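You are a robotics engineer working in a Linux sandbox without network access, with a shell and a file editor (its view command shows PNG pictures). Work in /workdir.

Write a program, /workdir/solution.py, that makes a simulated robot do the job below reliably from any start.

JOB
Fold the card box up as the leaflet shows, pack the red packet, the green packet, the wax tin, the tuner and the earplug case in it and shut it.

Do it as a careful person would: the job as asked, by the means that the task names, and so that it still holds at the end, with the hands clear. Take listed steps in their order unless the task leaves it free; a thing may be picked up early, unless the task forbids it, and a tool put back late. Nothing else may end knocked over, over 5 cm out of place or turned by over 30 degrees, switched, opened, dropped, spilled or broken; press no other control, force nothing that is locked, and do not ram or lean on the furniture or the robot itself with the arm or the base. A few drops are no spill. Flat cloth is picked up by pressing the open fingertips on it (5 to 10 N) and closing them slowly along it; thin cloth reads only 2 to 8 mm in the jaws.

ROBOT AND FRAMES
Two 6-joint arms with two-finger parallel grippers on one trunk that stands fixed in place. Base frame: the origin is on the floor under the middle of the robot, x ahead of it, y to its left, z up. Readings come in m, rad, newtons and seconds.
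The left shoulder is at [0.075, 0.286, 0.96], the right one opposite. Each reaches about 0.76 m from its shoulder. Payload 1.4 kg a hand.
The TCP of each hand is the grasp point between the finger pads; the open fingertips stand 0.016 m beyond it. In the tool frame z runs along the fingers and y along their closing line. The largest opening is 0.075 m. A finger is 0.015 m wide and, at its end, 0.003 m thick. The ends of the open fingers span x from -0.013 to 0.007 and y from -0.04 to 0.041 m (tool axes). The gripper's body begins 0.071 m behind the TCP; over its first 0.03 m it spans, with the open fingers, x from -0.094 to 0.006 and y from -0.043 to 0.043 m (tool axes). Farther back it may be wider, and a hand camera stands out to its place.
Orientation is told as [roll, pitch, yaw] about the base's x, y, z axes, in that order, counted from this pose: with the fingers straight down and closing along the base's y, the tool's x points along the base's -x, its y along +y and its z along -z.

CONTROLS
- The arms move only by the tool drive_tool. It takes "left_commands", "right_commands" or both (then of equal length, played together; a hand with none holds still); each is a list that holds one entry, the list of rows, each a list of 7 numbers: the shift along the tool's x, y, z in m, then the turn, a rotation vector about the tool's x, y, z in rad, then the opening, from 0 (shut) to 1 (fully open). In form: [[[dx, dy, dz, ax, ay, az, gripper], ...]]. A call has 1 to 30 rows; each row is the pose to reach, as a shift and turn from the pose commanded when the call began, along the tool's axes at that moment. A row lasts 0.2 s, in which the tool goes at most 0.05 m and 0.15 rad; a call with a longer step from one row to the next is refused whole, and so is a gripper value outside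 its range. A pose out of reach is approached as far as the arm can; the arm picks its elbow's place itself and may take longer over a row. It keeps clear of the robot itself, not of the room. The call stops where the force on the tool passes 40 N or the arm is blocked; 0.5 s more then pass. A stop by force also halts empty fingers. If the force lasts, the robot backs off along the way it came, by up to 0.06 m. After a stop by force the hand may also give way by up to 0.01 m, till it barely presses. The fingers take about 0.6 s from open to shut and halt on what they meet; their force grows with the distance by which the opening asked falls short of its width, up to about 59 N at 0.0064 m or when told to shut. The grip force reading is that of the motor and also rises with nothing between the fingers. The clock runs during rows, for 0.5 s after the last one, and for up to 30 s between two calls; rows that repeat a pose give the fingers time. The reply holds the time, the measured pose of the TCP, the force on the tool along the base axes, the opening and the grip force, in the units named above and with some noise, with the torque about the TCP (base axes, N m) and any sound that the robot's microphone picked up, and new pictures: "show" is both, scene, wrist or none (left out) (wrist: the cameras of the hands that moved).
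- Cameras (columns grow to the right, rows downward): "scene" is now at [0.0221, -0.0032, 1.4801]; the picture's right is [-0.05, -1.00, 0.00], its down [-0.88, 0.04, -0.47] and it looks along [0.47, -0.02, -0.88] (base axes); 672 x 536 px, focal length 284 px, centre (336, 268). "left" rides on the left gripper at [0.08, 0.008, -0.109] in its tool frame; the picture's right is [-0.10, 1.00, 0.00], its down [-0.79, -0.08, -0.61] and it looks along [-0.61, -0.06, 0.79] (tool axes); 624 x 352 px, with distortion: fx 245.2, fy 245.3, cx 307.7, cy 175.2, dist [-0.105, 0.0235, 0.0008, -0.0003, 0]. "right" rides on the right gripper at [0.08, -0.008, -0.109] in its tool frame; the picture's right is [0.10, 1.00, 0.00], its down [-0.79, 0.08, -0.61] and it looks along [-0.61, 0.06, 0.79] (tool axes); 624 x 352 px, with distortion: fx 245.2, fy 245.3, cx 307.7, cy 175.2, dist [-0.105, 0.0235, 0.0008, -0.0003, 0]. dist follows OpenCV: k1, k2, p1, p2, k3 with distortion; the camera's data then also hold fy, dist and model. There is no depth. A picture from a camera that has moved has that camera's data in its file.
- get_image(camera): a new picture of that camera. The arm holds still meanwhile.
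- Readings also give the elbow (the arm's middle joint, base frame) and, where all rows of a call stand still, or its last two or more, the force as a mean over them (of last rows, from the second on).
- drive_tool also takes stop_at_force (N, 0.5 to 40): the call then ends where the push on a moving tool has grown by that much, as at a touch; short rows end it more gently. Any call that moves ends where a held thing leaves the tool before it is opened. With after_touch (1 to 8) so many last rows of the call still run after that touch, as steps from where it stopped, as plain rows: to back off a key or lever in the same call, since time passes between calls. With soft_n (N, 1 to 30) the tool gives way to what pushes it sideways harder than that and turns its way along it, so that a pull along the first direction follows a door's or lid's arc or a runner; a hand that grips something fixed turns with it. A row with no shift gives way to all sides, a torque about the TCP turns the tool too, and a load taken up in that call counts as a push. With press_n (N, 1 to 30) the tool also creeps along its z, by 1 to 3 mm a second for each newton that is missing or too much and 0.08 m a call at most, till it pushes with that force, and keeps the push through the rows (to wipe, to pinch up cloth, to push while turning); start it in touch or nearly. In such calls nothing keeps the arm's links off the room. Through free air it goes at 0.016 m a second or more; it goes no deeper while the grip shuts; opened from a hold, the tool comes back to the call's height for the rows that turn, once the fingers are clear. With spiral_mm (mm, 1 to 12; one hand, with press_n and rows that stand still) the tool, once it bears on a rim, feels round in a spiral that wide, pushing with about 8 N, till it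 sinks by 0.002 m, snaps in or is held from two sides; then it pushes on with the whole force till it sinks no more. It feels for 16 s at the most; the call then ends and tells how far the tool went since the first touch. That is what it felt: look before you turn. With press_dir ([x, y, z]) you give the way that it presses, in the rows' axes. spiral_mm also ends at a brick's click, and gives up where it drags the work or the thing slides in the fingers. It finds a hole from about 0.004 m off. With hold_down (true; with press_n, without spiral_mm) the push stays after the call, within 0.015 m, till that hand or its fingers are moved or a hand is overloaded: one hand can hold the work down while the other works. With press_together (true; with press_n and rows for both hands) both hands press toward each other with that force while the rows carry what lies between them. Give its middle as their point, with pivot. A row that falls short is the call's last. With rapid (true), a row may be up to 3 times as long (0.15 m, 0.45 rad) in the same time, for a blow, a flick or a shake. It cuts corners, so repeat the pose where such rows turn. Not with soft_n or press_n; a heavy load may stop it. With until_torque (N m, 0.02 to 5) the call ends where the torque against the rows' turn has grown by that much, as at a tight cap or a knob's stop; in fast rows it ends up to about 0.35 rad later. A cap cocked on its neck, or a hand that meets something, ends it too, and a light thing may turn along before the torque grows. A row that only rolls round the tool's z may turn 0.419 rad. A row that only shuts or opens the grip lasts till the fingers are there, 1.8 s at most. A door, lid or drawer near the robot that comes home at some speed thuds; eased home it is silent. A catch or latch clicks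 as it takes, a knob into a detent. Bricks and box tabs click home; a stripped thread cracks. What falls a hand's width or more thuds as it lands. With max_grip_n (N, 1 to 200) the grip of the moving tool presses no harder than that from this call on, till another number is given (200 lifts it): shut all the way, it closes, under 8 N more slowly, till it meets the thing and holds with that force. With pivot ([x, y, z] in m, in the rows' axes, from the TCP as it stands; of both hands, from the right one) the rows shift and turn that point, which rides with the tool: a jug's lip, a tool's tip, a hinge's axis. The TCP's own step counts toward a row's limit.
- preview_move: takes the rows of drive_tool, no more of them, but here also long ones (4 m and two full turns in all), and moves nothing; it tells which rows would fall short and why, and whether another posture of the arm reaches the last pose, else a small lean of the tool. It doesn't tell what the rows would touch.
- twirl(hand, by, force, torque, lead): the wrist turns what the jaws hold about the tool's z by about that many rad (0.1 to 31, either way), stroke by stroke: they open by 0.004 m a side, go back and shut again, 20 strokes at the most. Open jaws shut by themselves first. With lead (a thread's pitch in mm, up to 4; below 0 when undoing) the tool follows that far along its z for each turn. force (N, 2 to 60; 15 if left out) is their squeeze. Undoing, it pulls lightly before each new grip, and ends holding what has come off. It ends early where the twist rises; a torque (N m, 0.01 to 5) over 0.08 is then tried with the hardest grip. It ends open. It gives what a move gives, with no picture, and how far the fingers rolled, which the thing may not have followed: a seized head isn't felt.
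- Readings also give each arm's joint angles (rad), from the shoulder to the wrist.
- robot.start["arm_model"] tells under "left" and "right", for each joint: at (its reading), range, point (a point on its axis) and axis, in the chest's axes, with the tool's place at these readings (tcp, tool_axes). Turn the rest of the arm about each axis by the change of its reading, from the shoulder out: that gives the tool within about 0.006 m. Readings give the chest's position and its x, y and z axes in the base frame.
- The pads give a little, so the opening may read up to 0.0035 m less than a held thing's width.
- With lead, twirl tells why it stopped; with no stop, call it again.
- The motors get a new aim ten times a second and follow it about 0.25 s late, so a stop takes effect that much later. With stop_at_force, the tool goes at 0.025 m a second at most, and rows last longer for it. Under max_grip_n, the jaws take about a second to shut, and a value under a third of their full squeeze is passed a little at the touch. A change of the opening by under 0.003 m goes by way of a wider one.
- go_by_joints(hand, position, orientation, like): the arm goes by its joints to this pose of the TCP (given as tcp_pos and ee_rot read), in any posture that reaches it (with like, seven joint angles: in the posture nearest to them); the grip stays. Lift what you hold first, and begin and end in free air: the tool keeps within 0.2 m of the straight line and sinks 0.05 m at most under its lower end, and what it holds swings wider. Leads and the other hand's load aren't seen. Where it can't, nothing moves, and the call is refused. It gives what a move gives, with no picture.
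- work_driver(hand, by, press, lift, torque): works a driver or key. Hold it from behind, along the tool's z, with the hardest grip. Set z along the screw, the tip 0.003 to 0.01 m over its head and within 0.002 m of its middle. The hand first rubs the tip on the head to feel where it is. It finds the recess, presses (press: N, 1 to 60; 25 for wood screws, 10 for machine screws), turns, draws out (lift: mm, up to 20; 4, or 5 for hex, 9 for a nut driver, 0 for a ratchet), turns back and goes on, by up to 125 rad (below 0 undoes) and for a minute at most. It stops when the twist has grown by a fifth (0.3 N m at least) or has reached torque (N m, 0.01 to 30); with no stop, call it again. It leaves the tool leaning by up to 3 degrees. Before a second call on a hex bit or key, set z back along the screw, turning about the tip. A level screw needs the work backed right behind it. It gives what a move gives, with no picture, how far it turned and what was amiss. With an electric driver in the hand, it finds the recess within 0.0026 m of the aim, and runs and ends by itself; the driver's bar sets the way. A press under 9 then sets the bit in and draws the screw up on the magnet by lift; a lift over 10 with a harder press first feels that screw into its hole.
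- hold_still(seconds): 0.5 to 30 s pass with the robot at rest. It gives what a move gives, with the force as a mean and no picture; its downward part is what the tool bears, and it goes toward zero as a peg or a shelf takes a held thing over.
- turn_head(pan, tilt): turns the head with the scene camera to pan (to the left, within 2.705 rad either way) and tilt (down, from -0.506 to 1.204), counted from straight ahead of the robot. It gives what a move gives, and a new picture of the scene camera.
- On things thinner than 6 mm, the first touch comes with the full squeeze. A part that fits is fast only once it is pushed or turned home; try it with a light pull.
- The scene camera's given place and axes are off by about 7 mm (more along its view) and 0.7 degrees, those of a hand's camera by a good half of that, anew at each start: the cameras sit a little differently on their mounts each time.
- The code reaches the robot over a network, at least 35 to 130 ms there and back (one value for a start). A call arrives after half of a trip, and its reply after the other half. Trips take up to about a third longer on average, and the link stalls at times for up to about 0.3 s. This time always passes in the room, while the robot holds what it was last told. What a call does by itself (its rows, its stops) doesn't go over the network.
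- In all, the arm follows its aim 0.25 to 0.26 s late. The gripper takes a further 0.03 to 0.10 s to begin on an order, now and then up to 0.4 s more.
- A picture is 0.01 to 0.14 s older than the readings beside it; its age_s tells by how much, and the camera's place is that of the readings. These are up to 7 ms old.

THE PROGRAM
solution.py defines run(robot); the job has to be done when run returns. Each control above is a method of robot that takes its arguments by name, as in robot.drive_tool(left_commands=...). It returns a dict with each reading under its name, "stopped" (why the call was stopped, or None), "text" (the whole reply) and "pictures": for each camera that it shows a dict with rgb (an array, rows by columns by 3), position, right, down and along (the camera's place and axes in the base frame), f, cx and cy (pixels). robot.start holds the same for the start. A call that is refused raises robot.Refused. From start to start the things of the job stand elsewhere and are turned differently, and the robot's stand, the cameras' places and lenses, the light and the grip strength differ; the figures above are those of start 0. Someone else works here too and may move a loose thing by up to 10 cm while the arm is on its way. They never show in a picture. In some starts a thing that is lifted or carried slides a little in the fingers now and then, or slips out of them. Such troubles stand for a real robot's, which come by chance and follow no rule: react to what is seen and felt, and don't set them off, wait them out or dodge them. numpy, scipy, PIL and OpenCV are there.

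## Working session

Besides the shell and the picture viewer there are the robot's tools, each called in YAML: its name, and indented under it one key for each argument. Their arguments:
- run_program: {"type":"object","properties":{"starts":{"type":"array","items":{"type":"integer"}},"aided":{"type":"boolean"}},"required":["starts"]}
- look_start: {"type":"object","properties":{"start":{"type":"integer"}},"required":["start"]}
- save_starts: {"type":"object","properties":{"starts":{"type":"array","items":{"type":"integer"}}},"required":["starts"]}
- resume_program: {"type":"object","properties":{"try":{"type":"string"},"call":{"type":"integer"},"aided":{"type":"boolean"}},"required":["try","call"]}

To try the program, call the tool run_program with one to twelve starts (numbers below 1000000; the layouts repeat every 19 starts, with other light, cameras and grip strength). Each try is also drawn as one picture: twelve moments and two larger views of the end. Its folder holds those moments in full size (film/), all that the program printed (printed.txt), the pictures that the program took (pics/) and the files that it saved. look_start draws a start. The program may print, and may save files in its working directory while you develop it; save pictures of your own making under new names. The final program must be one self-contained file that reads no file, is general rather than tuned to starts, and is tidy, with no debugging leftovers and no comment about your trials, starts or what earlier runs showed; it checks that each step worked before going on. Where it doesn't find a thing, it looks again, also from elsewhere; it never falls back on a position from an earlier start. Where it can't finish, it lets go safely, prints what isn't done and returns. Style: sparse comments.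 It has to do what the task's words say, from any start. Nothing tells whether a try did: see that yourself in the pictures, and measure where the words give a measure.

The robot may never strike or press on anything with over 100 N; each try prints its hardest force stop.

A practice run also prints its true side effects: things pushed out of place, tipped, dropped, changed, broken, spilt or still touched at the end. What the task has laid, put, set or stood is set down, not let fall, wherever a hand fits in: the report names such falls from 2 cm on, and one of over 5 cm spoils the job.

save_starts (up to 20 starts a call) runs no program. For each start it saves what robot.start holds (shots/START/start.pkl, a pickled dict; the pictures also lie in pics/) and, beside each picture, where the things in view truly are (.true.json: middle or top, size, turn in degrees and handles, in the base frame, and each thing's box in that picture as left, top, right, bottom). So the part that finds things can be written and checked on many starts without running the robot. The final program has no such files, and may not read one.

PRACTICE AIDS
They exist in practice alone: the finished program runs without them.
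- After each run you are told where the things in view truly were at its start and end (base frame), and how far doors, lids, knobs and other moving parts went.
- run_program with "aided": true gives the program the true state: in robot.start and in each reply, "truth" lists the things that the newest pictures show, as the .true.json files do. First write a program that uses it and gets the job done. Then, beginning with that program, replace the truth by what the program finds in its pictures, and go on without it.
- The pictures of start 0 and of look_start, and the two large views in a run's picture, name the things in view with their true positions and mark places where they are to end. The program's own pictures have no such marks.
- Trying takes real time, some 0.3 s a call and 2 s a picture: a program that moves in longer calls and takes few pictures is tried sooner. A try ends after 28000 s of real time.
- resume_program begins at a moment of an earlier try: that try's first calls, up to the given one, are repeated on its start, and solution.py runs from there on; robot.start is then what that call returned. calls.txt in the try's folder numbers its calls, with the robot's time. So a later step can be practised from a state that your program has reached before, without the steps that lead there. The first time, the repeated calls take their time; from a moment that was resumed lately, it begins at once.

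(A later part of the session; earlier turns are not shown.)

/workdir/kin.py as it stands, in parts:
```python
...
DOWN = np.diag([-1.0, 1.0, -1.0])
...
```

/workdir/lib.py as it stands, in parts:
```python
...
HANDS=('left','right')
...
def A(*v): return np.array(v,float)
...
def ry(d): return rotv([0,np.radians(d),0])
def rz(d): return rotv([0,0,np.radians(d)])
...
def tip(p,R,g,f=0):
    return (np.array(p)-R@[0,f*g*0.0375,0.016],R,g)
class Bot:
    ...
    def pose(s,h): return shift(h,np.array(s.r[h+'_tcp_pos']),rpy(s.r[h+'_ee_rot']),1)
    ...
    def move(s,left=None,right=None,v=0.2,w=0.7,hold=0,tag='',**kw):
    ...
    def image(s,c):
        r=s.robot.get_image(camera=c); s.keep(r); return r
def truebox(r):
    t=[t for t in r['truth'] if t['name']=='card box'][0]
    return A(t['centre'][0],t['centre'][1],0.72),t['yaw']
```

```bash
cd /workdir && ls && cat kin.py && cat lib.py
```

```text
L.sh
M.sh
__pycache__
cal.pkl
col.py
exp.py
exp_cal.py
exp_front.py
fit.py
kin.py
lib.py
mont.py
pics
probe.pkl
probe2.pkl
runs
shots
solution.py
start0
t1.py
t2.py
t3.py
t4.py
t5.py
view
vis.py
import numpy as np
from scipy.spatial.transform import Rotation as Rot
DOWN = np.diag([-1.0, 1.0, -1.0])
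UP = np.array([0.0, 0.0, 1.0])
SIDE = {'left': 1.0, 'right': -1.0}
LIMITS = np.array([[-2.583, 3.019], [-1.535, 2.059], [0.035, 3.054], [-1.535, 1.535], [0.035, 3.106], [-2.059, 2.059]])
def rpy(r): return Rot.from_euler('xyz', r).as_matrix() @ DOWN
def to_rpy(R): return Rot.from_matrix(R @ DOWN).as_euler('xyz')
def rotv(v): return Rot.from_rotvec(np.asarray(v,float)).as_matrix()
def ik(h, p, R):
    s = SIDE[h]
    W = p - R @ [0.044, 0, 0.1663] - [0.06, 0.3 * s, 0.96]
    az = np.arctan2(W[1], W[0])
    r = np.array([np.cos(az), np.sin(az), 0]); n = np.array([-r[1], r[0], 0])
    z = R[:, 2]
    b = np.arcsin(np.clip(z @ n, -1, 1))
    a3 = np.arctan2(z @ r, z[2]) % (2 * np.pi)
    u = W @ r - 0.02 - 0.074 * np.sin(a3); v = W[2] - 0.074 * np.cos(a3)
    c = (u * u + v * v - 0.264 ** 2 - 0.2523 ** 2) / (2 * 0.264 * 0.2523)
    e = np.arccos(np.clip(c, -1, 1))
    q1 = np.arctan2(u, v) - np.arctan2(0.2523 * np.sin(e), 0.264 + 0.2523 * np.cos(e))
    q2 = e + 0.2402
    x0 = np.cos(a3) * r - np.sin(a3) * UP
    roll = np.arctan2(np.cross(x0, R[:, 0]) @ z, x0 @ R[:, 0])
    q = np.array([-s * az, q1, q2, a3 - q1 - q2, np.pi / 2 + s * b, -s * roll])
    margin = min((q - LIMITS[:, 0]).min(), (LIMITS[:, 1] - q).min(), (0.97 - c) * 2)
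    return q, margin
def fk(h, q):
    s = SIDE[h]
    az = -s * q[0]
    r = np.array([np.cos(az), np.sin(az), 0]); n = np.array([-r[1], r[0], 0])
    d = lambda a: np.sin(a) * r + np.cos(a) * UP
    S = np.array([0.06, 0.3 * s, 0.96]) + 0.02 * r
    E = S + 0.264 * d(q[1]); P = E + 0.2523 * d(q[1] + q[2] - 0.2402)
    a3 = q[1] + q[2] + q[3]
    W = P + 0.074 * d(a3)
    b = s * (q[4] - np.pi / 2)
    z = np.cos(b) * d(a3) + np.sin(b) * n
    x = rotv(-s * q[5] * z) @ d(a3 + np.pi / 2)
    R = np.c_[x, np.cross(z, x), z]
    return W + R @ [0.044, 0, 0.1663], R, (S, E, P, W)
import numpy as np, pickle, os
from kin import *
np.set_printoptions(suppress=True,precision=4,linewidth=200)
HANDS=('left','right')
_log=open('log.txt','w')
def log(*a): print(*a,file=_log,flush=True)
def A(*v): return np.array(v,float)
def rx(d): return rotv([np.radians(d),0,0])
def ry(d): return rotv([0,np.radians(d),0])
def rz(d): return rotv([0,0,np.radians(d)])
SHORT={'right front ear':'rfe','left front ear':'lfe','right back ear':'rbe','left back ear':'lbe','wall top':'top','inner wall':'inn','front wall':'fw','back wall':'bw','right side':'rs','left side':'ls','lid':'lid','lid flap':'flap','left lid wing':'lw','right lid wing':'rw'}
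def tr(r):
    o=[]
    for t in r.get('truth',[]):
        if t['name']=='card box': o.insert(0,f"B{t['centre'][0]*1e3:.0f},{t['centre'][1]*1e3:.0f},{t['centre'][2]*1e3-720:.0f},{t['yaw']:.0f},{t['tilt']}")
        elif 'now' in t: n=t['name'][9:]; o.append(f"{SHORT.get(n,n)}={t['now']:.0f}")
    return ' '.join(o)
OFF={'left':np.radians([0.1,0.03,0.57,-0.91,0.59,1.99]),'right':np.radians([-1.31,0.59,0.03,0.97,-0.99,1.07])}
def shift(h,p,R,sg): return fk(h,ik(h,p,R)[0]+sg*OFF[h])[:2]
def tip(p,R,g,f=0):
    return (np.array(p)-R@[0,f*g*0.0375,0.016],R,g)
class Bot:
    def __init__(s,robot):
        if 'start8' in os.getcwd(): OFF.update(left=np.radians([-1.59,0.54,-0.52,3.39,-1.5,-1.54]),right=np.radians([2.11,-1.11,3.58,-7.35,0.7,-1.41]))
        s.robot=robot; s.r=robot.start; s.n=0; s.hist=[]
        s.cmd={h:(s.pos(h),s.rot(h),min(1,s.r[h+'_finger_gap']/0.075)) for h in HANDS}
    def pose(s,h): return shift(h,np.array(s.r[h+'_tcp_pos']),rpy(s.r[h+'_ee_rot']),1)
    def pos(s,h): return s.pose(h)[0]
    def rot(s,h): return s.pose(h)[1]
    def q(s,h): return np.delete(s.r[h+'_joint angles'],2)
    def keep(s,r):
        s.n+=1
        s.hist.append((s.n,dict(s.cmd),r))
    c=np.zeros(3);Y=np.eye(3);fing={'left':0,'right':0}
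    def desc(s,h):
        p,R=s.pose(h);g=s.r[h+'_finger_gap'];t=p+R@[0,s.fing[h]*g/2,0.016]
        f=lambda v,k: ','.join(f'{x:.{k}f}' for x in v)
        return f"{h[0]}({f((t-s.c)@s.Y*1e3,1)}) F({f(s.r[h+'_wrist_force']@s.Y,0)}) g{g*1e3:.0f}"
    def save(s): pickle.dump(s.hist,open('hist.pkl','wb'))
    def move(s,left=None,right=None,v=0.2,w=0.7,hold=0,tag='',**kw):
        paths={h:p for h,p in (('left',left),('right',right)) if p is not None}
        paths={h:([p] if isinstance(p,tuple) else list(p)) for h,p in paths.items()}
        m=max(map(len,paths.values()))
        rows={h:[] for h in paths}; last={h:s.cmd[h] for h in paths}
        for i in range(m):
            seg={};n=1
            for h,p in paths.items():
                b=p[min(i,len(p)-1)]; a=last[h]
                b=(np.array(b[0],float),b[1],b[2] if len(b)>2 else a[2])
                t=Rot.from_matrix(a[1].T@b[1]).as_rotvec()
                n=max(n,int(np.ceil(max(np.linalg.norm(b[0]-a[0])/v,np.linalg.norm(t)/w)/0.2)))
                seg[h]=(a,b,t); last[h]=b
            for h,(a,b,t) in seg.items():
                rows[h]+=[(a[0]+(b[0]-a[0])*k/n,a[1]@rotv(t*k/n),a[2]+(b[2]-a[2])*k/n) for k in range(1,n+1)]
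        for h in rows:
            rows[h]+=[rows[h][-1]]*hold
            for p,R,g in rows[h]:
                q,mg=ik(h,p,R)
                if mg<-0.03: raise RuntimeError(f'unreachable {h} {tag} {p} {q} {mg}')
        N=len(rows[h]); show=kw.pop('show',None)
        for i in range(0,N,30):
            a=dict(kw)
            if show and i+30>=N: a['show']=show
            for h in rows:
                p0,R0=shift(h,*s.cmd[h][:2],-1)
                a[h+'_commands']=[[[*map(float,R0.T@(p-p0)),*map(float,Rot.from_matrix(R0.T@R).as_rotvec()),float(np.clip(g,0,1))] for p,R,g in [(*shift(h,p,R,-1),g) for p,R,g in rows[h][i:i+30]]]]
                s.cmd[h]=rows[h][i:i+30][-1]
            s.r=r=s.robot.drive_tool(**a); s.keep(r)
            extra=[l for l in r['text'].split('\n') if not l.startswith(('left_','right_','t:','chest','head','left joints','right joints','stop'))]
            log(s.n,tag,*[s.desc(h) for h in rows],tr(r),r['stopped'] or '',*extra)
            if 'out of reach' in r['text']: raise RuntimeError(r['text'][-600:])
        return r
    def image(s,c):
        r=s.robot.get_image(camera=c); s.keep(r); return r
def truebox(r):
    t=[t for t in r['truth'] if t['name']=='card box'][0]
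    return A(t['centre'][0],t['centre'][1],0.72),t['yaw']
```

```bash
cd /workdir && cat exp.py && cat solution.py && cat L.sh M.sh mont.py && ls runs && cat vis.py fit.py
```

```text
from lib import *
def main(b):
    def loc():
        b.c,yaw=truebox(b.r); b.Y=rz(yaw)
    loc()
    B=lambda x,y,z: b.c+b.Y@A(x,y,z)/1e3
    T=lambda lean: b.Y@rx(lean)@DOWN
    b.fing['right']=-1
    def tz(h):
        p,R=b.pose(h);return (p+R@[0,b.fing[h]*b.r[h+'_finger_gap']/2,.016])[2]*1e3-720
    b.move(left=(A(0.3,0.45,0.9),DOWN,0),right=(A(0.3,-0.35,0.9),DOWN,1),show='scene')
    b.move(left=[tip(B(0,55,60),T(-25),0),tip(B(0,55,15),T(-25),0)])
    b.move(left=tip(B(0,55,-25),T(-25),0),v=0.08)
    for x,e,hy in ((-110,-126.5,-68.5),(0,-166,-71.5)):
        loc();z0=0
        P=lambda y,z,l=15: tip(B(x,y,z+z0),T(l),1,-1)
        b.move(right=[P(e-12,60),P(e-12,10),P(e-12,10),P(e-12,2),P(e-12,-9)],v=0.15)
        z0=tz('right')
        b.move(right=[P(e,-1),P(e+25,-2)],v=0.1)
        for z in (5,10,15,20,25,30,40):
            b.move(right=P(e+25+z*z/2/(hy-e),z),tag=z,v=0.05)
        b.move(right=[P(e,70),P(e-12,70,35),P(e-12,10,35),P(e-12,10,35),P(e-12,-2,35)],v=0.15)
        z0=tz('right')
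        b.move(right=[P(e-6,1,35),P(e+6,1,35)],v=0.05)
        b.move(right=[P(e+16,2,35)],v=0.05)
        if x: b.move(right=[P(e-15,10,35),P(e-15,60,35)])
    for y,z in ((-135,10),(-115,20),(-95,30),(-80,33),(-140,30),(-70,33),(-140,33),(-55,33),(-140,33)):
        b.move(right=P(y,z,45),v=0.05,tag=(y,z))
    b.image('right')
import sys
sys.path.insert(0,'/workdir')
import lib, exp
def run(robot):
    b=lib.Bot(robot)
    try: exp.main(b)
    except RuntimeError as e: lib.log('ERR',str(e)[:200])
    finally: b.save()
d=$(ls -d /workdir/runs/* | tail -1)
sed -E 's/ [a-z]+=-?0\b//g; s/ c\[[^]]*\]//g; s/  +/ /g' $d/log.txt
d=$(ls -d /workdir/runs/* | tail -1)
python3 /workdir/mont.py ${2:-3} ${3:-0.8} $(ls $d/pics/*.png | grep -v /000_ | tail -n ${1:-6})
import sys,glob
from PIL import Image, ImageDraw
def mont(files,out,cols=2,scale=1.0,rot=True,crop=None):
    ims=[]
    for f in files:
        im=Image.open(f).convert('RGB')
        if crop and 'scene' in f or crop and 'film' in f: im=im.crop(crop)
        if rot and ('left' in f or 'right' in f): im=im.rotate(180)
        im=im.resize((int(im.width*scale),int(im.height*scale)),Image.LANCZOS)
        ImageDraw.Draw(im).text((3,3),f.split('/')[-1],fill=(255,255,0))
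        ims.append(im)
    W=max(i.width for i in ims);H=max(i.height for i in ims)
    m=Image.new('RGB',(W*cols,H*((len(ims)+cols-1)//cols)))
    for i,im in enumerate(ims): m.paste(im,((i%cols)*W,(i//cols)*H))
    m.save(out)
if __name__=='__main__':
    mont(sys.argv[3:],'/workdir/view/m.png',int(sys.argv[1]),float(sys.argv[2]))
002_start0
003_start0
004_start0
005_start1
006_start1
007_start1
008_start1
009_start1
010_start1
011_start1
012_start1
013_start1
014_start8
015_start8
016_start1
017_start8
import json,numpy as np,cv2
from kin import *
def load(path):
    c=json.load(open(path.replace('.png','.json')))
    c['rgb']=cv2.imread(path)[:,:,::-1].copy()
    for k in ('position','right','down','along'): c[k]=np.array(c[k],float)
    return c
def project(c,P,corr=np.zeros(6)):
    R=rotv(corr[3:])@np.c_[c['right'],c['down'],c['along']]
    Q=(np.asarray(P,float)-c['position']-corr[:3])@R
    x=Q[...,0]/Q[...,2];y=Q[...,1]/Q[...,2]
    if 'dist' in c:
        k1,k2,p1,p2,k3=c['dist'];r2=x*x+y*y;g=1+k1*r2+k2*r2*r2
        x,y=x*g+2*p1*x*y+p2*(r2+2*x*x),y*g+p1*(r2+2*y*y)+2*p2*x*y
    return np.stack([c['cx']+c['f']*x,c['cy']+c.get('fy',c['f'])*y],-1)
def rectify(c,centre,yaw,x0,x1,y0,y1,res,z=0.723,corr=np.zeros(6)):
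    X,Y=np.meshgrid(np.arange(x0,x1,res),np.arange(y1,y0,-res))
    R=rotv([0,0,yaw])
    P=np.stack([X,Y,0*X],-1)@R.T+[centre[0],centre[1],z]
    uv=project(c,P,corr).astype(np.float32)
    return cv2.remap(c['rgb'],uv[...,0],uv[...,1],cv2.INTER_CUBIC)
from vis import *
from scipy.optimize import least_squares
from scipy.ndimage import gaussian_filter1d
HALF=[(0,-.166),(.033,-.166),None,(.036,-.169),(.065,-.169),None,(.068,-.166),(.0865,-.166),(.089,-.1235),None,(.0945,-.1265),(.1255,-.1265),(.135,-.107),(.135,-.0685),None,(.1365,-.0685),(.1365,.0685),None,(.135,.0685),(.135,.101),(.1235,.1207),(.0945,.1207),None,(.1,.129),(.11,.14),(.118,.152),(.1245,.167),(.1245,.229),(.0885,.242),None,(.083,.2495),(.069,.287),(0,.287)]
def samples(step=0.004):
    P=[];N=[];K=[]
    def add(a,b,k):
        a=np.array(a);b=np.array(b);L=np.linalg.norm(b-a);t=(b-a)/L
        for s in np.arange(0.003,L-0.002,step):
            for m in (1,-1):
                P.append([*((a+t*s)*[m,1]),0.003]);N.append([t[1]*m,-t[0],0]);K.append(k)
    for a,b in zip(HALF,HALF[1:]):
        if a and b: add(a,b,0)
    for y in (-.0715,.0715,.1165): add((0,y),(.085,y),1)
    add((.0915,-.065),(.0915,.065),1); add((.0865,.125),(.0865,.24),1)
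    add((.096,.0685),(.134,.0685),1);add((.096,-.0685),(.134,-.0685),1)
    return np.array(P),np.array(N),np.array(K)
P0,N0,K0=samples()
def fitcam(c,centre,yaw,wout=1.0):
    R=rotv([0,0,yaw]);P=P0@R.T+centre;N=N0@R.T
    im=cv2.GaussianBlur(c['rgb'].astype(np.float32),(0,0),0.8)
    lum=im.sum(2); card=(im[...,0]-im[...,2])/(lum+30)
    ref=np.median(lum[card>0.15]); dark=cv2.dilate((lum<0.55*ref).astype(np.uint8),np.ones((7,7))).astype(np.float32)
    corr=np.zeros(6)
    for rng in (24,16,10,6,4,4):
        uv=project(c,P,corr);t=project(c,P+1e-3*np.cross(UP,N),corr)-uv;n=np.c_[t[:,1],-t[:,0]];n/=np.linalg.norm(n,axis=1)[:,None]
        n*=np.sign(((project(c,P+1e-3*N,corr)-uv)*n).sum(1))[:,None]
        s=np.arange(-rng-2,rng+2.1,0.25)
        G=(uv[:,None]+n[:,None]*s[None,:,None]).astype(np.float32)
        g=lambda a: cv2.remap(a,G[...,0],G[...,1],cv2.INTER_LINEAR,borderMode=cv2.BORDER_REPLICATE)
        e=-gaussian_filter1d(g(card),4,order=1,mode='nearest')*4
        d=gaussian_filter1d(np.log(g(lum)+1),8,order=2,mode='nearest',truncate=8)*16
        sc=np.where(K0[:,None]==0,e/0.015,d/0.004)[:,8:-8]
        j=sc.argmax(1);i=np.arange(len(j));pt=G[i,j+8]
        ok=(sc[i,j]>1)&(j>0)&(j<sc.shape[1]-1)&(g(dark)[i,j+8]<0.01)&(pt>4).all(1)&(pt<[620,348]).all(1)&((P-c['position'])@c['along']>0.5*np.linalg.norm(P-c['position'],axis=1))
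        if rng>10: ok&=K0==0
        w=np.where(K0==0,wout if rng<10 else 1,1)[ok]
        f=lambda x: np.r_[w*((project(c,P[ok],x)-pt[ok])*n[ok]).sum(1),x[:3]/0.02,x[3:]/0.1]
        r=least_squares(f,corr,loss='cauchy',f_scale=rng/6,x_scale=[.01]*3+[.05]*3);corr=r.x
    return corr,ok.sum(),np.median(np.abs(r.fun)),(P0[ok],pt[ok],n[ok],K0[ok])
```

View /workdir/view/blank.png

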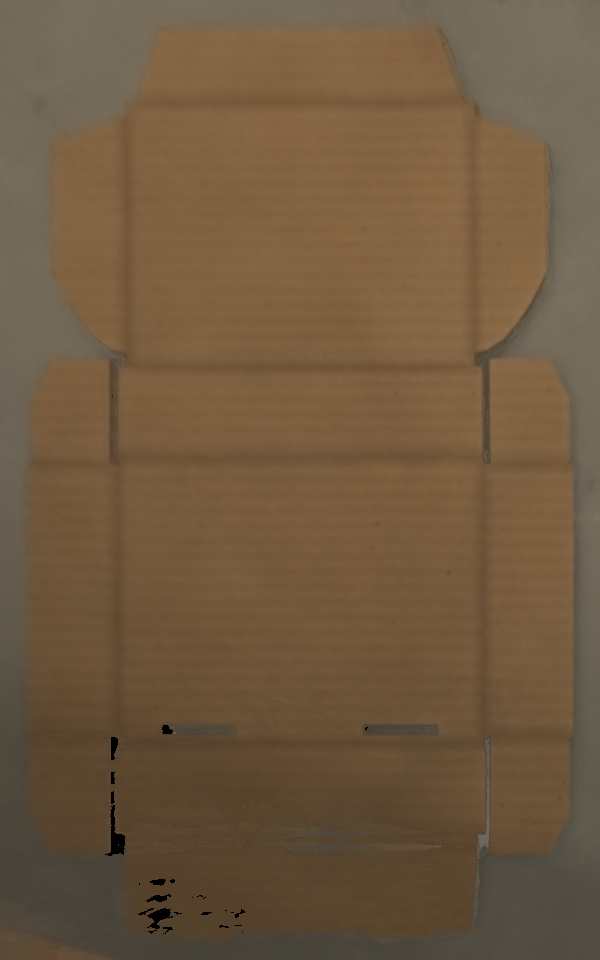

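View /workdir/start0/pics/000_scene.png

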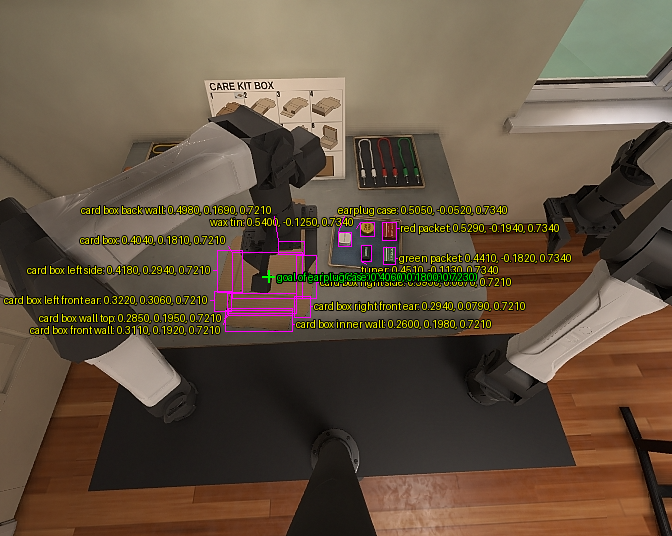

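```bash
cd /workdir && ls view runs/017_start8 runs/017_start8/film && cat col.py t3.py t2.py exp_cal.py
```

```text
runs/017_start8:
calls.txt
film
film.png
hist.pkl
log.txt
pics
printed.txt
solution.py

runs/017_start8/film:
00_0s.png
01_0s.png
02_3s.png
03_3s.png
04_3s.png
05_11s.png
06_11s.png
07_17s.png
08_17s.png
09_17s.png
10_21s.png
11_21s.png

view:
blank.png
m.png
m1.png
m2.png
from kin import *
NAMES=['tip','fmid','fbase','fbase2','body','motor','cam','stalk','m5','m4','fore']
RAD=np.array([.003,.01,.015,.015,.018,.03,.02,.008,.033,.04,.035])
def spheres(h,p,R,g):
    q,_=ik(h,p,R); _,_,(S,E,P,W)=fk(h,q)
    L=[];y=g*0.0375
    for s in (1,-1):
        L+=[(0,(-.003,s*(y+.001),.013)),(1,(-.005,s*(y+.002),-.01)),(1,(-.005,s*(y+.006),-.035)),(1,(-.02,s*(y+.006),-.035)),(2,(-.003,s*(y+.01),-.06)),(3,(-.05,s*(y+.01),-.065))]
        L+=[(4,(x,s*.027,-.086)) for x in (-.01,-.044,-.078)]
    L+=[(5,(-.044,0,z)) for z in (-.11,-.14,-.175)]+[(6,(.088,.008*SIDE[h],-.12)),(7,(.04,0,-.135))]
    K=[k for k,_ in L];X=[p+R@v for _,v in L]
    d=(W-P)/0.074;n=np.cross(UP,P-S);n/=np.linalg.norm(n);a=np.cross(d,n)
    K+=[8,9];X+=[W+a*0.06,P]
    for t in (.15,.3,.45,.6,.75,.9): K.append(10);X.append(P+(E-P)*t)
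    return np.array(X),np.array(K)
def clear(h,p,R,g=1):
    X,K=spheres(h,p,R,g);r=RAD[K]
    return (np.hypot(np.maximum(X[:,0]-0.168,0),np.maximum(0,X[:,2]-0.865))-r).min(),(X[:,2]-r-0.72)[K>1].min()
from fit import *
import pickle
np.set_printoptions(suppress=True,precision=2,linewidth=200)
D,segs=pickle.load(open('cal.pkl','rb'))
def grav(h,q):
    def U(q):
        p,R,(S,E,P,W)=fk(h,q)
        return 9.81*(1.47*(S+E)[2]/2+0.98*(E+P)[2]/2+0.47*(0.3*P+0.7*W)[2]+0.4*(W+R[:,2]*0.03)[2]+0.55*(W+R[:,2]*0.08)[2]+0.08*(p+R@[.07,0,-.11])[2])
    return np.array([(U(q+d)-U(q-d))/2e-4 for d in np.eye(6)*1e-4])
for h in D:
  G=[grav(h,d[1]) for d in D[h]]
  for mode in ('off','flex'):
    def f(x):
        o=[]
        for (n,q,cp,cR,tp,tR,s,dq),g in zip(D[h],G):
            qq=q+x[:6]
            if 'flex' in mode: qq=qq-x[12:18]*g/[1,5,5,1,1,.3]
            if 'lash' in mode: qq=qq-x[18:24]*np.tanh(g/0.03)
            p,R,_=fk(h,qq)
            P=p+R@(cp+x[6:9]);C=R@rotv(x[9:12])@cR
            if 'base' in mode: P=P+x[24:27]
            b=x[27+3*s:30+3*s];cen=np.array([*segs[s][:2],0.72]);B=rotv([0,0,b[2]])
            T=B@(tp-cen)+cen+[b[0],b[1],0];TR=B@tR
            l=-cR.T@cp
            o+=[(P+C@l-T-TR@l)/1e-3,Rot.from_matrix(C@TR.T).as_rotvec()/0.004]
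        return np.r_[np.concatenate(o),x[:6]/.03,x[6:9]/.004,x[9:12]/.01,x[12:24]/.02,x[24:27]/.005,x[27:]/np.tile([3e-4,3e-4,.005],len(segs))]
    r=least_squares(f,np.zeros(27+3*len(segs)),x_scale=0.01,loss='soft_l1')
    e=r.fun[:6*len(D[h])].reshape(-1,6)
    print(h,mode,len(e),'rms',np.sqrt((e**2).mean(0)),'med',np.median(abs(e),0),'\n  off',np.degrees(r.x[:6]),'cam',r.x[6:9]*1e3,np.degrees(r.x[9:12]),'\n  flex',np.degrees(r.x[12:18]),'lash',np.degrees(r.x[18:24]),r.x[24:27]*1e3)
from fit import *
import pickle,sys
np.set_printoptions(suppress=True,precision=2,linewidth=200)
H=pickle.load(open(sys.argv[1]+'/hist.pkl','rb'))
D={'left':[],'right':[]};segs=[]
for n,cmd,r in H[1:]:
    for h,c in r['pictures'].items():
        if h=='scene': continue
        b=[t for t in r['truth'] if t['name']=='card box'][0]
        key=(*b['centre'][:2],b['yaw'])
        cen=np.array([*b['centre'][:2],0.72]);yaw=np.radians(b['yaw'])
        corr,k,e,_=fitcam(c,cen,yaw,0.5)
        if e>0.35 or k<200: continue
        if key not in segs: segs.append(key)
        q=np.delete(r[h+'_joint angles'],2)
        p=np.array(r[h+'_tcp_pos']);R=rpy(r[h+'_ee_rot']);q=ik(h,p,R)[0]
        C=np.c_[c['right'],c['down'],c['along']]
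        D[h].append((n,q,R.T@(c['position']-p),R.T@C,c['position']+corr[:3],rotv(corr[3:])@C,segs.index(key),ik(h,*cmd[h][:2])[0]-q))
pickle.dump((D,segs),open('cal.pkl','wb'))
from lib import *
from col import clear
def main(b):
    c,yaw=truebox(b.r)
    rng=np.random.default_rng(1)
    park={h:(A(0.32,0.4*SIDE[h],0.93),rz(0)@DOWN,1) for h in HANDS}
    b.move(**park,show='both')
    for h in HANDS:
        k=0
        while k<14:
            az=np.degrees(np.arctan2(c[1]-0.3*SIDE[h],c[0]-0.06))
            R=rz(az)@ry(rng.uniform(-35,25))@rx(rng.uniform(-35,35))@rz(rng.uniform(-100,100))@DOWN
            look=R@[-0.61,0,0.79]; cam=R@[0.08,0,-0.109]
            if look[2]>-0.55: continue
            z=rng.uniform(0.78,0.86)
            tgt=c+A(*rng.uniform(-0.06,0.06,2),0)
            p=tgt-look*((z+cam[2]-0.72)/-look[2])-cam
            if ik(h,p,R)[1]<0.12 or min(clear(h,p,R))<0.03: continue
            try: b.move(**{h:(p,R,1)},hold=1,show='wrist')
            except RuntimeError: continue
            k+=1
        b.move(**{h:[(b.cmd[h][0]*[1,1,0]+[0,0,0.85],b.cmd[h][1]),park[h]]})
```

```bash
cd /workdir && cat > exp.py <<'E'
from lib import *
def main(b):
    def loc():
        b.c,yaw=truebox(b.r); b.Y=rz(yaw)
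    loc()
    B=lambda x,y,z: b.c+b.Y@A(x,y,z)/1e3
    T=lambda lean: b.Y@ry(lean)@rz(90)@DOWN
    b.fing['right']=1
    b.move(left=(A(0.3,0.45,0.9),DOWN,0),right=(A(0.3,-0.35,0.9),DOWN,1),show='scene')
    P=lambda x,y,z,g,l=0: tip(B(x,y,z),T(l),g/75,1)
    y=-95
    b.move(right=[P(88,y,60,56),P(88,y,10,56)],show='wrist')
    b.move(right=[P(88,y,-6,56,1.5)],v=0.05)
    b.move(right=[P(92,y,-6,48,1.5)],v=0.01)
    b.move(right=[P(96,y,-6,38,1.5)],v=0.01)
    b.move(right=[P(100,y,-6,30,0)],v=0.01,show='wrist')
    loc()
    b.move(right=[P(100,y,0,30,0)],v=0.05)
    for a in (10,20,30,40,50):
        q=A(91.5,y,3)+ry(-a)@A(8.5,0,-3)
        b.move(right=P(*q,30,-a),tag=a,w=0.4)
    b.image('scene')
    b.move(right=P(*(q+ry(-50)@A(-7,0,0)),50,-50))
    b.move(right=P(*(q+ry(-50)@A(-7,0,30)),50,-50),show='both')
E
```

```text
(no output)
```

run_program:
  starts: [1]
  aided: true

```text
start 1: the program ran to its end; ended at 16 s after 11 calls; force stops 0; side effects: none; picture: runs/018_start1/film.png
truly, at the start (base frame, m): card box middle [0.341, 0.06, 0.721], turned -71.0 degrees; red packet middle [0.331, -0.21, 0.734], turned 15.0 degrees; card box inside top [0.343, 0.061, 0.723], turned -71.0 degrees; green packet middle [0.417, -0.188, 0.734], turned 15.0 degrees; wax tin middle [0.347, -0.278, 0.734], turned 15.0 degrees; tuner middle [0.434, -0.256, 0.734], turned 15.0 degrees; earplug case middle [0.407, -0.333, 0.734], turned 15.0 degrees; card box front wall middle [0.252, 0.03, 0.721], turned to -0.0 degrees (shut 90.0, open 0.0); card box wall top middle [0.228, 0.021, 0.721], turned to -0.0 degrees (shut 90.0, open 0.0); card box inner wall middle [0.204, 0.013, 0.721], turned to 0.0 degrees (shut 90.0, open 0.0); card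 box right front ear middle [0.287, -0.079, 0.721], turned to -0.0 degrees (shut 90.0, open 0.0); card box right side middle [0.378, -0.048, 0.721], turned to 0.0 degrees (shut 90.0, open 0.0); card box left front ear middle [0.213, 0.137, 0.721], turned to -0.0 degrees (shut 90.0, open 0.0); card box left side middle [0.305, 0.168, 0.721], turned to 0.0 degrees (shut 90.0, open 0.0); goods tray middle [0.39, -0.267, 0.726], turned 15.0 degrees; card box back wall middle [0.431, 0.091, 0.721], turned to -0.0 degrees (shut 90.0, open 0.0)
truly, at the end (base frame, m): card box middle [0.341, 0.06, 0.722], turned -71.0 degrees; red packet middle [0.331, -0.21, 0.734], turned 15.0 degrees; card box inside top [0.343, 0.06, 0.723], turned -71.0 degrees; green packet middle [0.417, -0.188, 0.734], turned 15.0 degrees; wax tin middle [0.347, -0.278, 0.734], turned 15.0 degrees; tuner middle [0.434, -0.256, 0.734], turned 15.0 degrees; earplug case middle [0.407, -0.333, 0.734], turned 15.0 degrees; card box right front ear middle [0.288, -0.08, 0.722], turned to -0.0 degrees (shut 90.0, open 0.0); card box right side middle [0.379, -0.048, 0.722], turned to -0.1 degrees (shut 90.0, open 0.0); card box front wall middle [0.252, 0.028, 0.722], turned to 0.2 degrees (shut 90.0, open 0.0); card box wall top middle [0.228, 0.02, 0.722], turned to 0.3 degrees (shut 90.0, open 0.0); card box inner wall middle [0.204, 0.011, 0.722], turned to 0.0 degrees (shut 90.0, open 0.0); card box right back ear middle [0.467, -0.017, 0.722], turned to -0.0 degrees (shut 90.0, open 0.0); card box back wall middle [0.43, 0.091, 0.722], turned to 0.0 degrees (shut 90.0, open 0.0); card box left front ear middle [0.212, 0.135, 0.722], turned to 0.2 degrees (shut 90.0, open 0.0); goods tray middle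 [0.39, -0.267, 0.726], turned 15.0 degrees
truly, parts that move: card box front wall turns from 90 (shut) to 0 (open) degrees: -0 at the start, -0 to 0.2 on the way, 0.2 at the end; card box wall top turns from 90 (shut) to 0 (open) degrees: -0 at the start, -0 to 0.3 on the way, 0.3 at the end; card box inner wall turns from 90 (shut) to 0 (open) degrees: 0 at the start, 0 to 0 on the way, 0 at the end; card box right front ear turns from 90 (shut) to 0 (open) degrees: -0 at the start, -0 to 0.2 on the way, -0 at the end; card box right side turns from 90 (shut) to 0 (open) degrees: 0 at the start, -0.1 to 0 on the way, -0.1 at the end; card box left front ear turns from 90 (shut) to 0 (open) degrees: -0 at the start, -0 to 0.2 on the way, 0.2 at the end; card box left side turns from 90 (shut) to 0 (open) degrees: 0 at the start, 0 to 0 on the way, 0 at the end; card box back wall turns from 90 (shut) to 0 (open) degrees: -0 at the start, -0 to -0 on the way, 0 at the end
```

```bash
cd /workdir && sh L.sh && sh M.sh 5 3 0.8
```

```text
1 l(-380.7,87.1,163.6) F(0,-2,-1) g0 r(338.8,-159.0,166.0) F(2,3,0) g75 B341,60,1,-71,0 
2 r(90.5,-92.8,10.4) F(-0,-0,0) g56 B341,60,1,-71,0 
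3 r(90.5,-94.6,1.3) F(2,-2,7) g56 B341,60,2,-71,0 
4 r(93.1,-93.7,1.1) F(1,-1,6) g48 B342,59,2,-71,0 
5 r(95.8,-93.8,1.2) F(1,-1,4) g39 B341,59,2,-71,0 
6 r(101.9,-93.6,2.5) F(-1,-0,-2) g33 B341,59,2,-71,0 stopped in row 1 (right hand): the held thing left the tool; the commanded pose is now the measured one
7 r(103.1,-94.0,5.1) F(-1,2,-2) g30 B341,60,2,-71,0 
8 10 r(103.9,-93.9,9.8) F(3,-5,2) g30 B341,60,2,-71,0 
9 20 r(103.3,-93.9,11.7) F(0,-0,1) g30 B341,60,2,-71,0 
10 30 r(103.1,-94.8,13.3) F(2,-2,1) g30 B341,60,2,-71,0 
11 40 r(101.5,-93.5,14.1) F(2,-1,0) g30 B341,60,2,-71,0 right hand out of reach, approached as far as the arm can: row 3 (row 3: the arm would meet the robot's body; short by 0.002 m and 0.07 rad)
ERR t_ee_rot: [-0.609, -0.023, 0.374]
right_wrist_force: [-0.3, -2.1, 0.4]
right_wrist_torque: [0.03, 0.02, 0.0]
right_finger_gap: 0.0301
right_gripper_force: 0.1
right_joint angles: [0.977, 0.946, 0.0, 1
```

View /workdir/view/m.png

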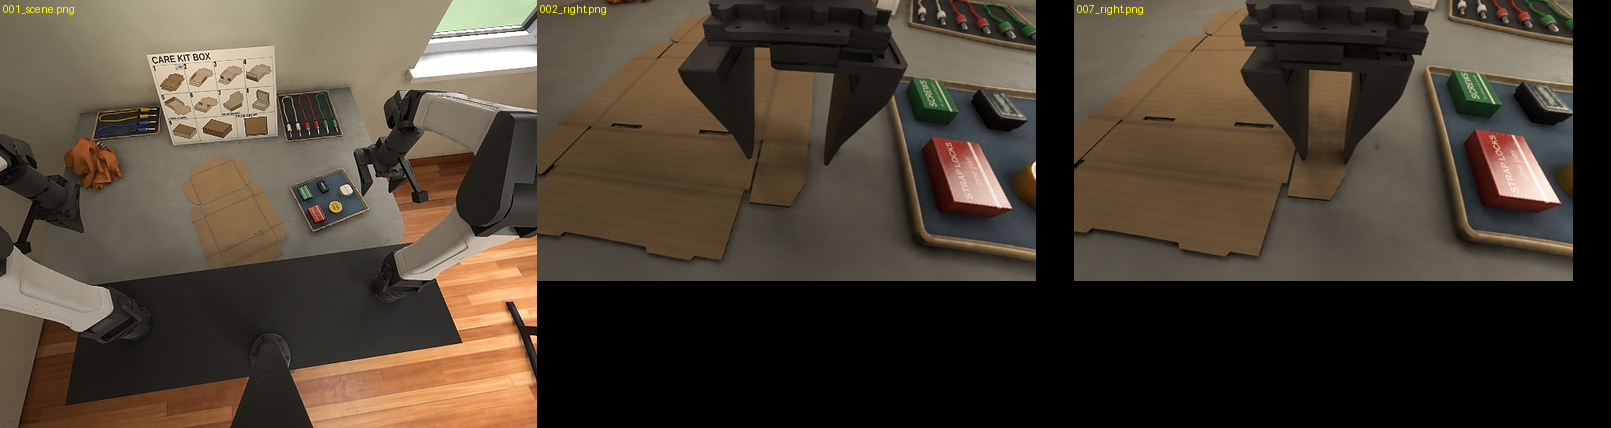

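```bash
cd /workdir && python3 - <<'E'
import re
s=open('lib.py').read()
s=s.replace("g{g*1e3:.0f}\"","g{g*1e3:.1f}/{s.r[h+'_gripper_force']:.0f}\"")
s=s.replace("            if 'out of reach' in r['text']: raise RuntimeError(r['text'][-600:])","            if 'now the measured' in r['text']:\n                for h in HANDS: s.cmd[h]=(*s.pose(h),s.cmd[h][2])\n                break\n            if 'out of reach' in r['text']: raise RuntimeError('reach')")
open('lib.py','w').write(s)
E
cat > exp.py <<'E'
from lib import *
def main(b):
    def loc():
        b.c,yaw=truebox(b.r); b.Y=rz(yaw)
    loc()
    B=lambda x,y,z: b.c+b.Y@A(x,y,z)/1e3
    T=lambda lean: b.Y@ry(lean)@rz(90)@DOWN
    b.fing['right']=1
    b.move(left=(A(0.3,0.45,0.9),DOWN,0),right=(A(0.3,-0.35,0.9),DOWN,1),show='scene')
    P=lambda x,y,z,g,l=0: tip(B(x,y,z),T(l),g/75,1)
    y=85
    for F in (8,14,20):
        loc()
        b.move(right=[P(89,y,60,56),P(89,y,10,56)])
        b.move(right=[P(89,y,-6,56)],v=0.05)
        b.move(right=[P(93,y,-8,46)],v=0.02)
        b.move(right=(*P(94.5,y,-8,40.5)[:2],0.3),max_grip_n=F,hold=4)
        loc()
        b.move(right=(*P(94.5,y,0,40.5)[:2],0.3))
        for a in (10,20,30,40):
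            q=A(91.5,y,3)+ry(-a)@A(3,0,-3)
            b.move(right=(*P(*q,40.5,-a)[:2],0.3),tag=a,w=0.4)
        b.image('right')
        b.move(right=P(*(q+ry(-a)@A(-3,0,0)),48,-a))
        b.move(right=P(*(q+ry(-a)@A(-3,0,30)),48,-a),show='wrist')
        if [t['now'] for t in b.r['truth'] if t['name']=='card box right side'][0]>8: break
E
```

```text
(no output)
```

run_program:
  starts: [1]
  aided: true

```text
start 1: the program ran to its end; ended at 11 s after 6 calls; force stops 0; side effects: kit box right back ear is still touched; picture: runs/019_start1/film.png
truly, at the start (base frame, m): card box middle [0.341, 0.06, 0.721], turned -71.0 degrees; red packet middle [0.331, -0.21, 0.734], turned 15.0 degrees; card box inside top [0.343, 0.061, 0.723], turned -71.0 degrees; green packet middle [0.417, -0.188, 0.734], turned 15.0 degrees; wax tin middle [0.347, -0.278, 0.734], turned 15.0 degrees; tuner middle [0.434, -0.256, 0.734], turned 15.0 degrees; earplug case middle [0.407, -0.333, 0.734], turned 15.0 degrees; card box front wall middle [0.252, 0.03, 0.721], turned to -0.0 degrees (shut 90.0, open 0.0); card box wall top middle [0.228, 0.021, 0.721], turned to -0.0 degrees (shut 90.0, open 0.0); card box inner wall middle [0.204, 0.013, 0.721], turned to 0.0 degrees (shut 90.0, open 0.0); card box right front ear middle [0.287, -0.079, 0.721], turned to -0.0 degrees (shut 90.0, open 0.0); card box right side middle [0.378, -0.048, 0.721], turned to 0.0 degrees (shut 90.0, open 0.0); card box left front ear middle [0.213, 0.137, 0.721], turned to -0.0 degrees (shut 90.0, open 0.0); card box left side middle [0.305, 0.168, 0.721], turned to 0.0 degrees (shut 90.0, open 0.0); goods tray middle [0.39, -0.267, 0.726], turned 15.0 degrees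; card box back wall middle [0.431, 0.091, 0.721], turned to -0.0 degrees (shut 90.0, open 0.0)
truly, at the end (base frame, m): card box middle [0.341, 0.061, 0.722], turned -71.0 degrees; red packet middle [0.331, -0.21, 0.734], turned 15.0 degrees; card box inside top [0.343, 0.062, 0.723], turned -71.0 degrees; green packet middle [0.417, -0.188, 0.734], turned 15.0 degrees; wax tin middle [0.347, -0.278, 0.734], turned 15.0 degrees; tuner middle [0.434, -0.256, 0.734], turned 15.0 degrees; earplug case middle [0.407, -0.333, 0.734], turned 15.0 degrees; card box right back ear middle [0.467, -0.016, 0.721], turned to 0.0 degrees (shut 90.0, open 0.0); card box right side middle [0.378, -0.047, 0.721], turned to -0.0 degrees (shut 90.0, open 0.0); card box right lid wing middle [0.551, 0.023, 0.722], turned to 0.0 degrees (shut 90.0, open 0.0); card box back wall middle [0.43, 0.092, 0.721], turned to 0.0 degrees (shut 90.0, open 0.0); card box lid middle [0.515, 0.121, 0.722], turned to 0.0 degrees (shut 90.0, open 0.0); card box right front ear middle [0.287, -0.078, 0.722], turned to 0.0 degrees (shut 90.0, open 0.0); card box lid flap middle [0.595, 0.148, 0.722], turned to -0.0 degrees (shut 90.0, open 0.0); card box front wall middle [0.252, 0.031, 0.722], turned to -0.0 degrees (shut 90.0, open 0.0); card box left back ear middle [0.393, 0.199, 0.722], turned to 0.0 degrees (shut 90.0, open 0.0)
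truly, parts that move: card box front wall turns from 90 (shut) to 0 (open) degrees: -0 at the start, -0 to -0 on the way, -0 at the end; card box wall top turns from 90 (shut) to 0 (open) degrees: -0 at the start, -0 to -0 on the way, -0 at the end; card box inner wall turns from 90 (shut) to 0 (open) degrees: 0 at the start, 0 to 0 on the way, 0 at the end; card box right front ear turns from 90 (shut) to 0 (open) degrees: -0 at the start, -0 to -0 on the way, 0 at the end; card box right side turns from 90 (shut) to 0 (open) degrees: 0 at the start, 0 to 0 on the way, -0 at the end; card box left front ear turns from 90 (shut) to 0 (open) degrees: -0 at the start, -0 to -0 on the way, -0 at the end; card box left side turns from 90 (shut) to 0 (open) degrees: 0 at the start, 0 to 0 on the way, 0 at the end; card box back wall turns from 90 (shut) to 0 (open) degrees: -0 at the start, -0 to -0 on the way, 0 at the end
```

```bash
cd /workdir && sh L.sh && sh M.sh 4 2 0.8
```

```text
1 l(-380.7,87.1,163.6) F(0,-2,-1) g0.0/42 r(338.8,-159.0,166.0) F(2,3,0) g74.9/0 B341,60,1,-71,0 
2 r(89.8,87.6,13.1) F(2,-9,1) g55.9/0 B341,60,1,-71,0 
3 r(88.6,86.8,1.3) F(-2,9,3) g55.9/0 B341,60,1,-71,0 
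4 r(92.3,86.9,0.7) F(-0,3,2) g46.1/0 B342,59,1,-71,0 
5 r(104.7,88.0,1.2) F(-2,9,1) g22.7/0 B341,61,2,-71,0 
6 r(105.6,87.2,1.6) F(-1,4,-0) g22.7/0 B341,61,2,-71,0 
ERR unreachable right 10 [ 0.4582 -0.0182 0.7386] [0.6275 1.5367 0.2402 1.3988 1.6821 0.2978] -0.0912867634881862
```

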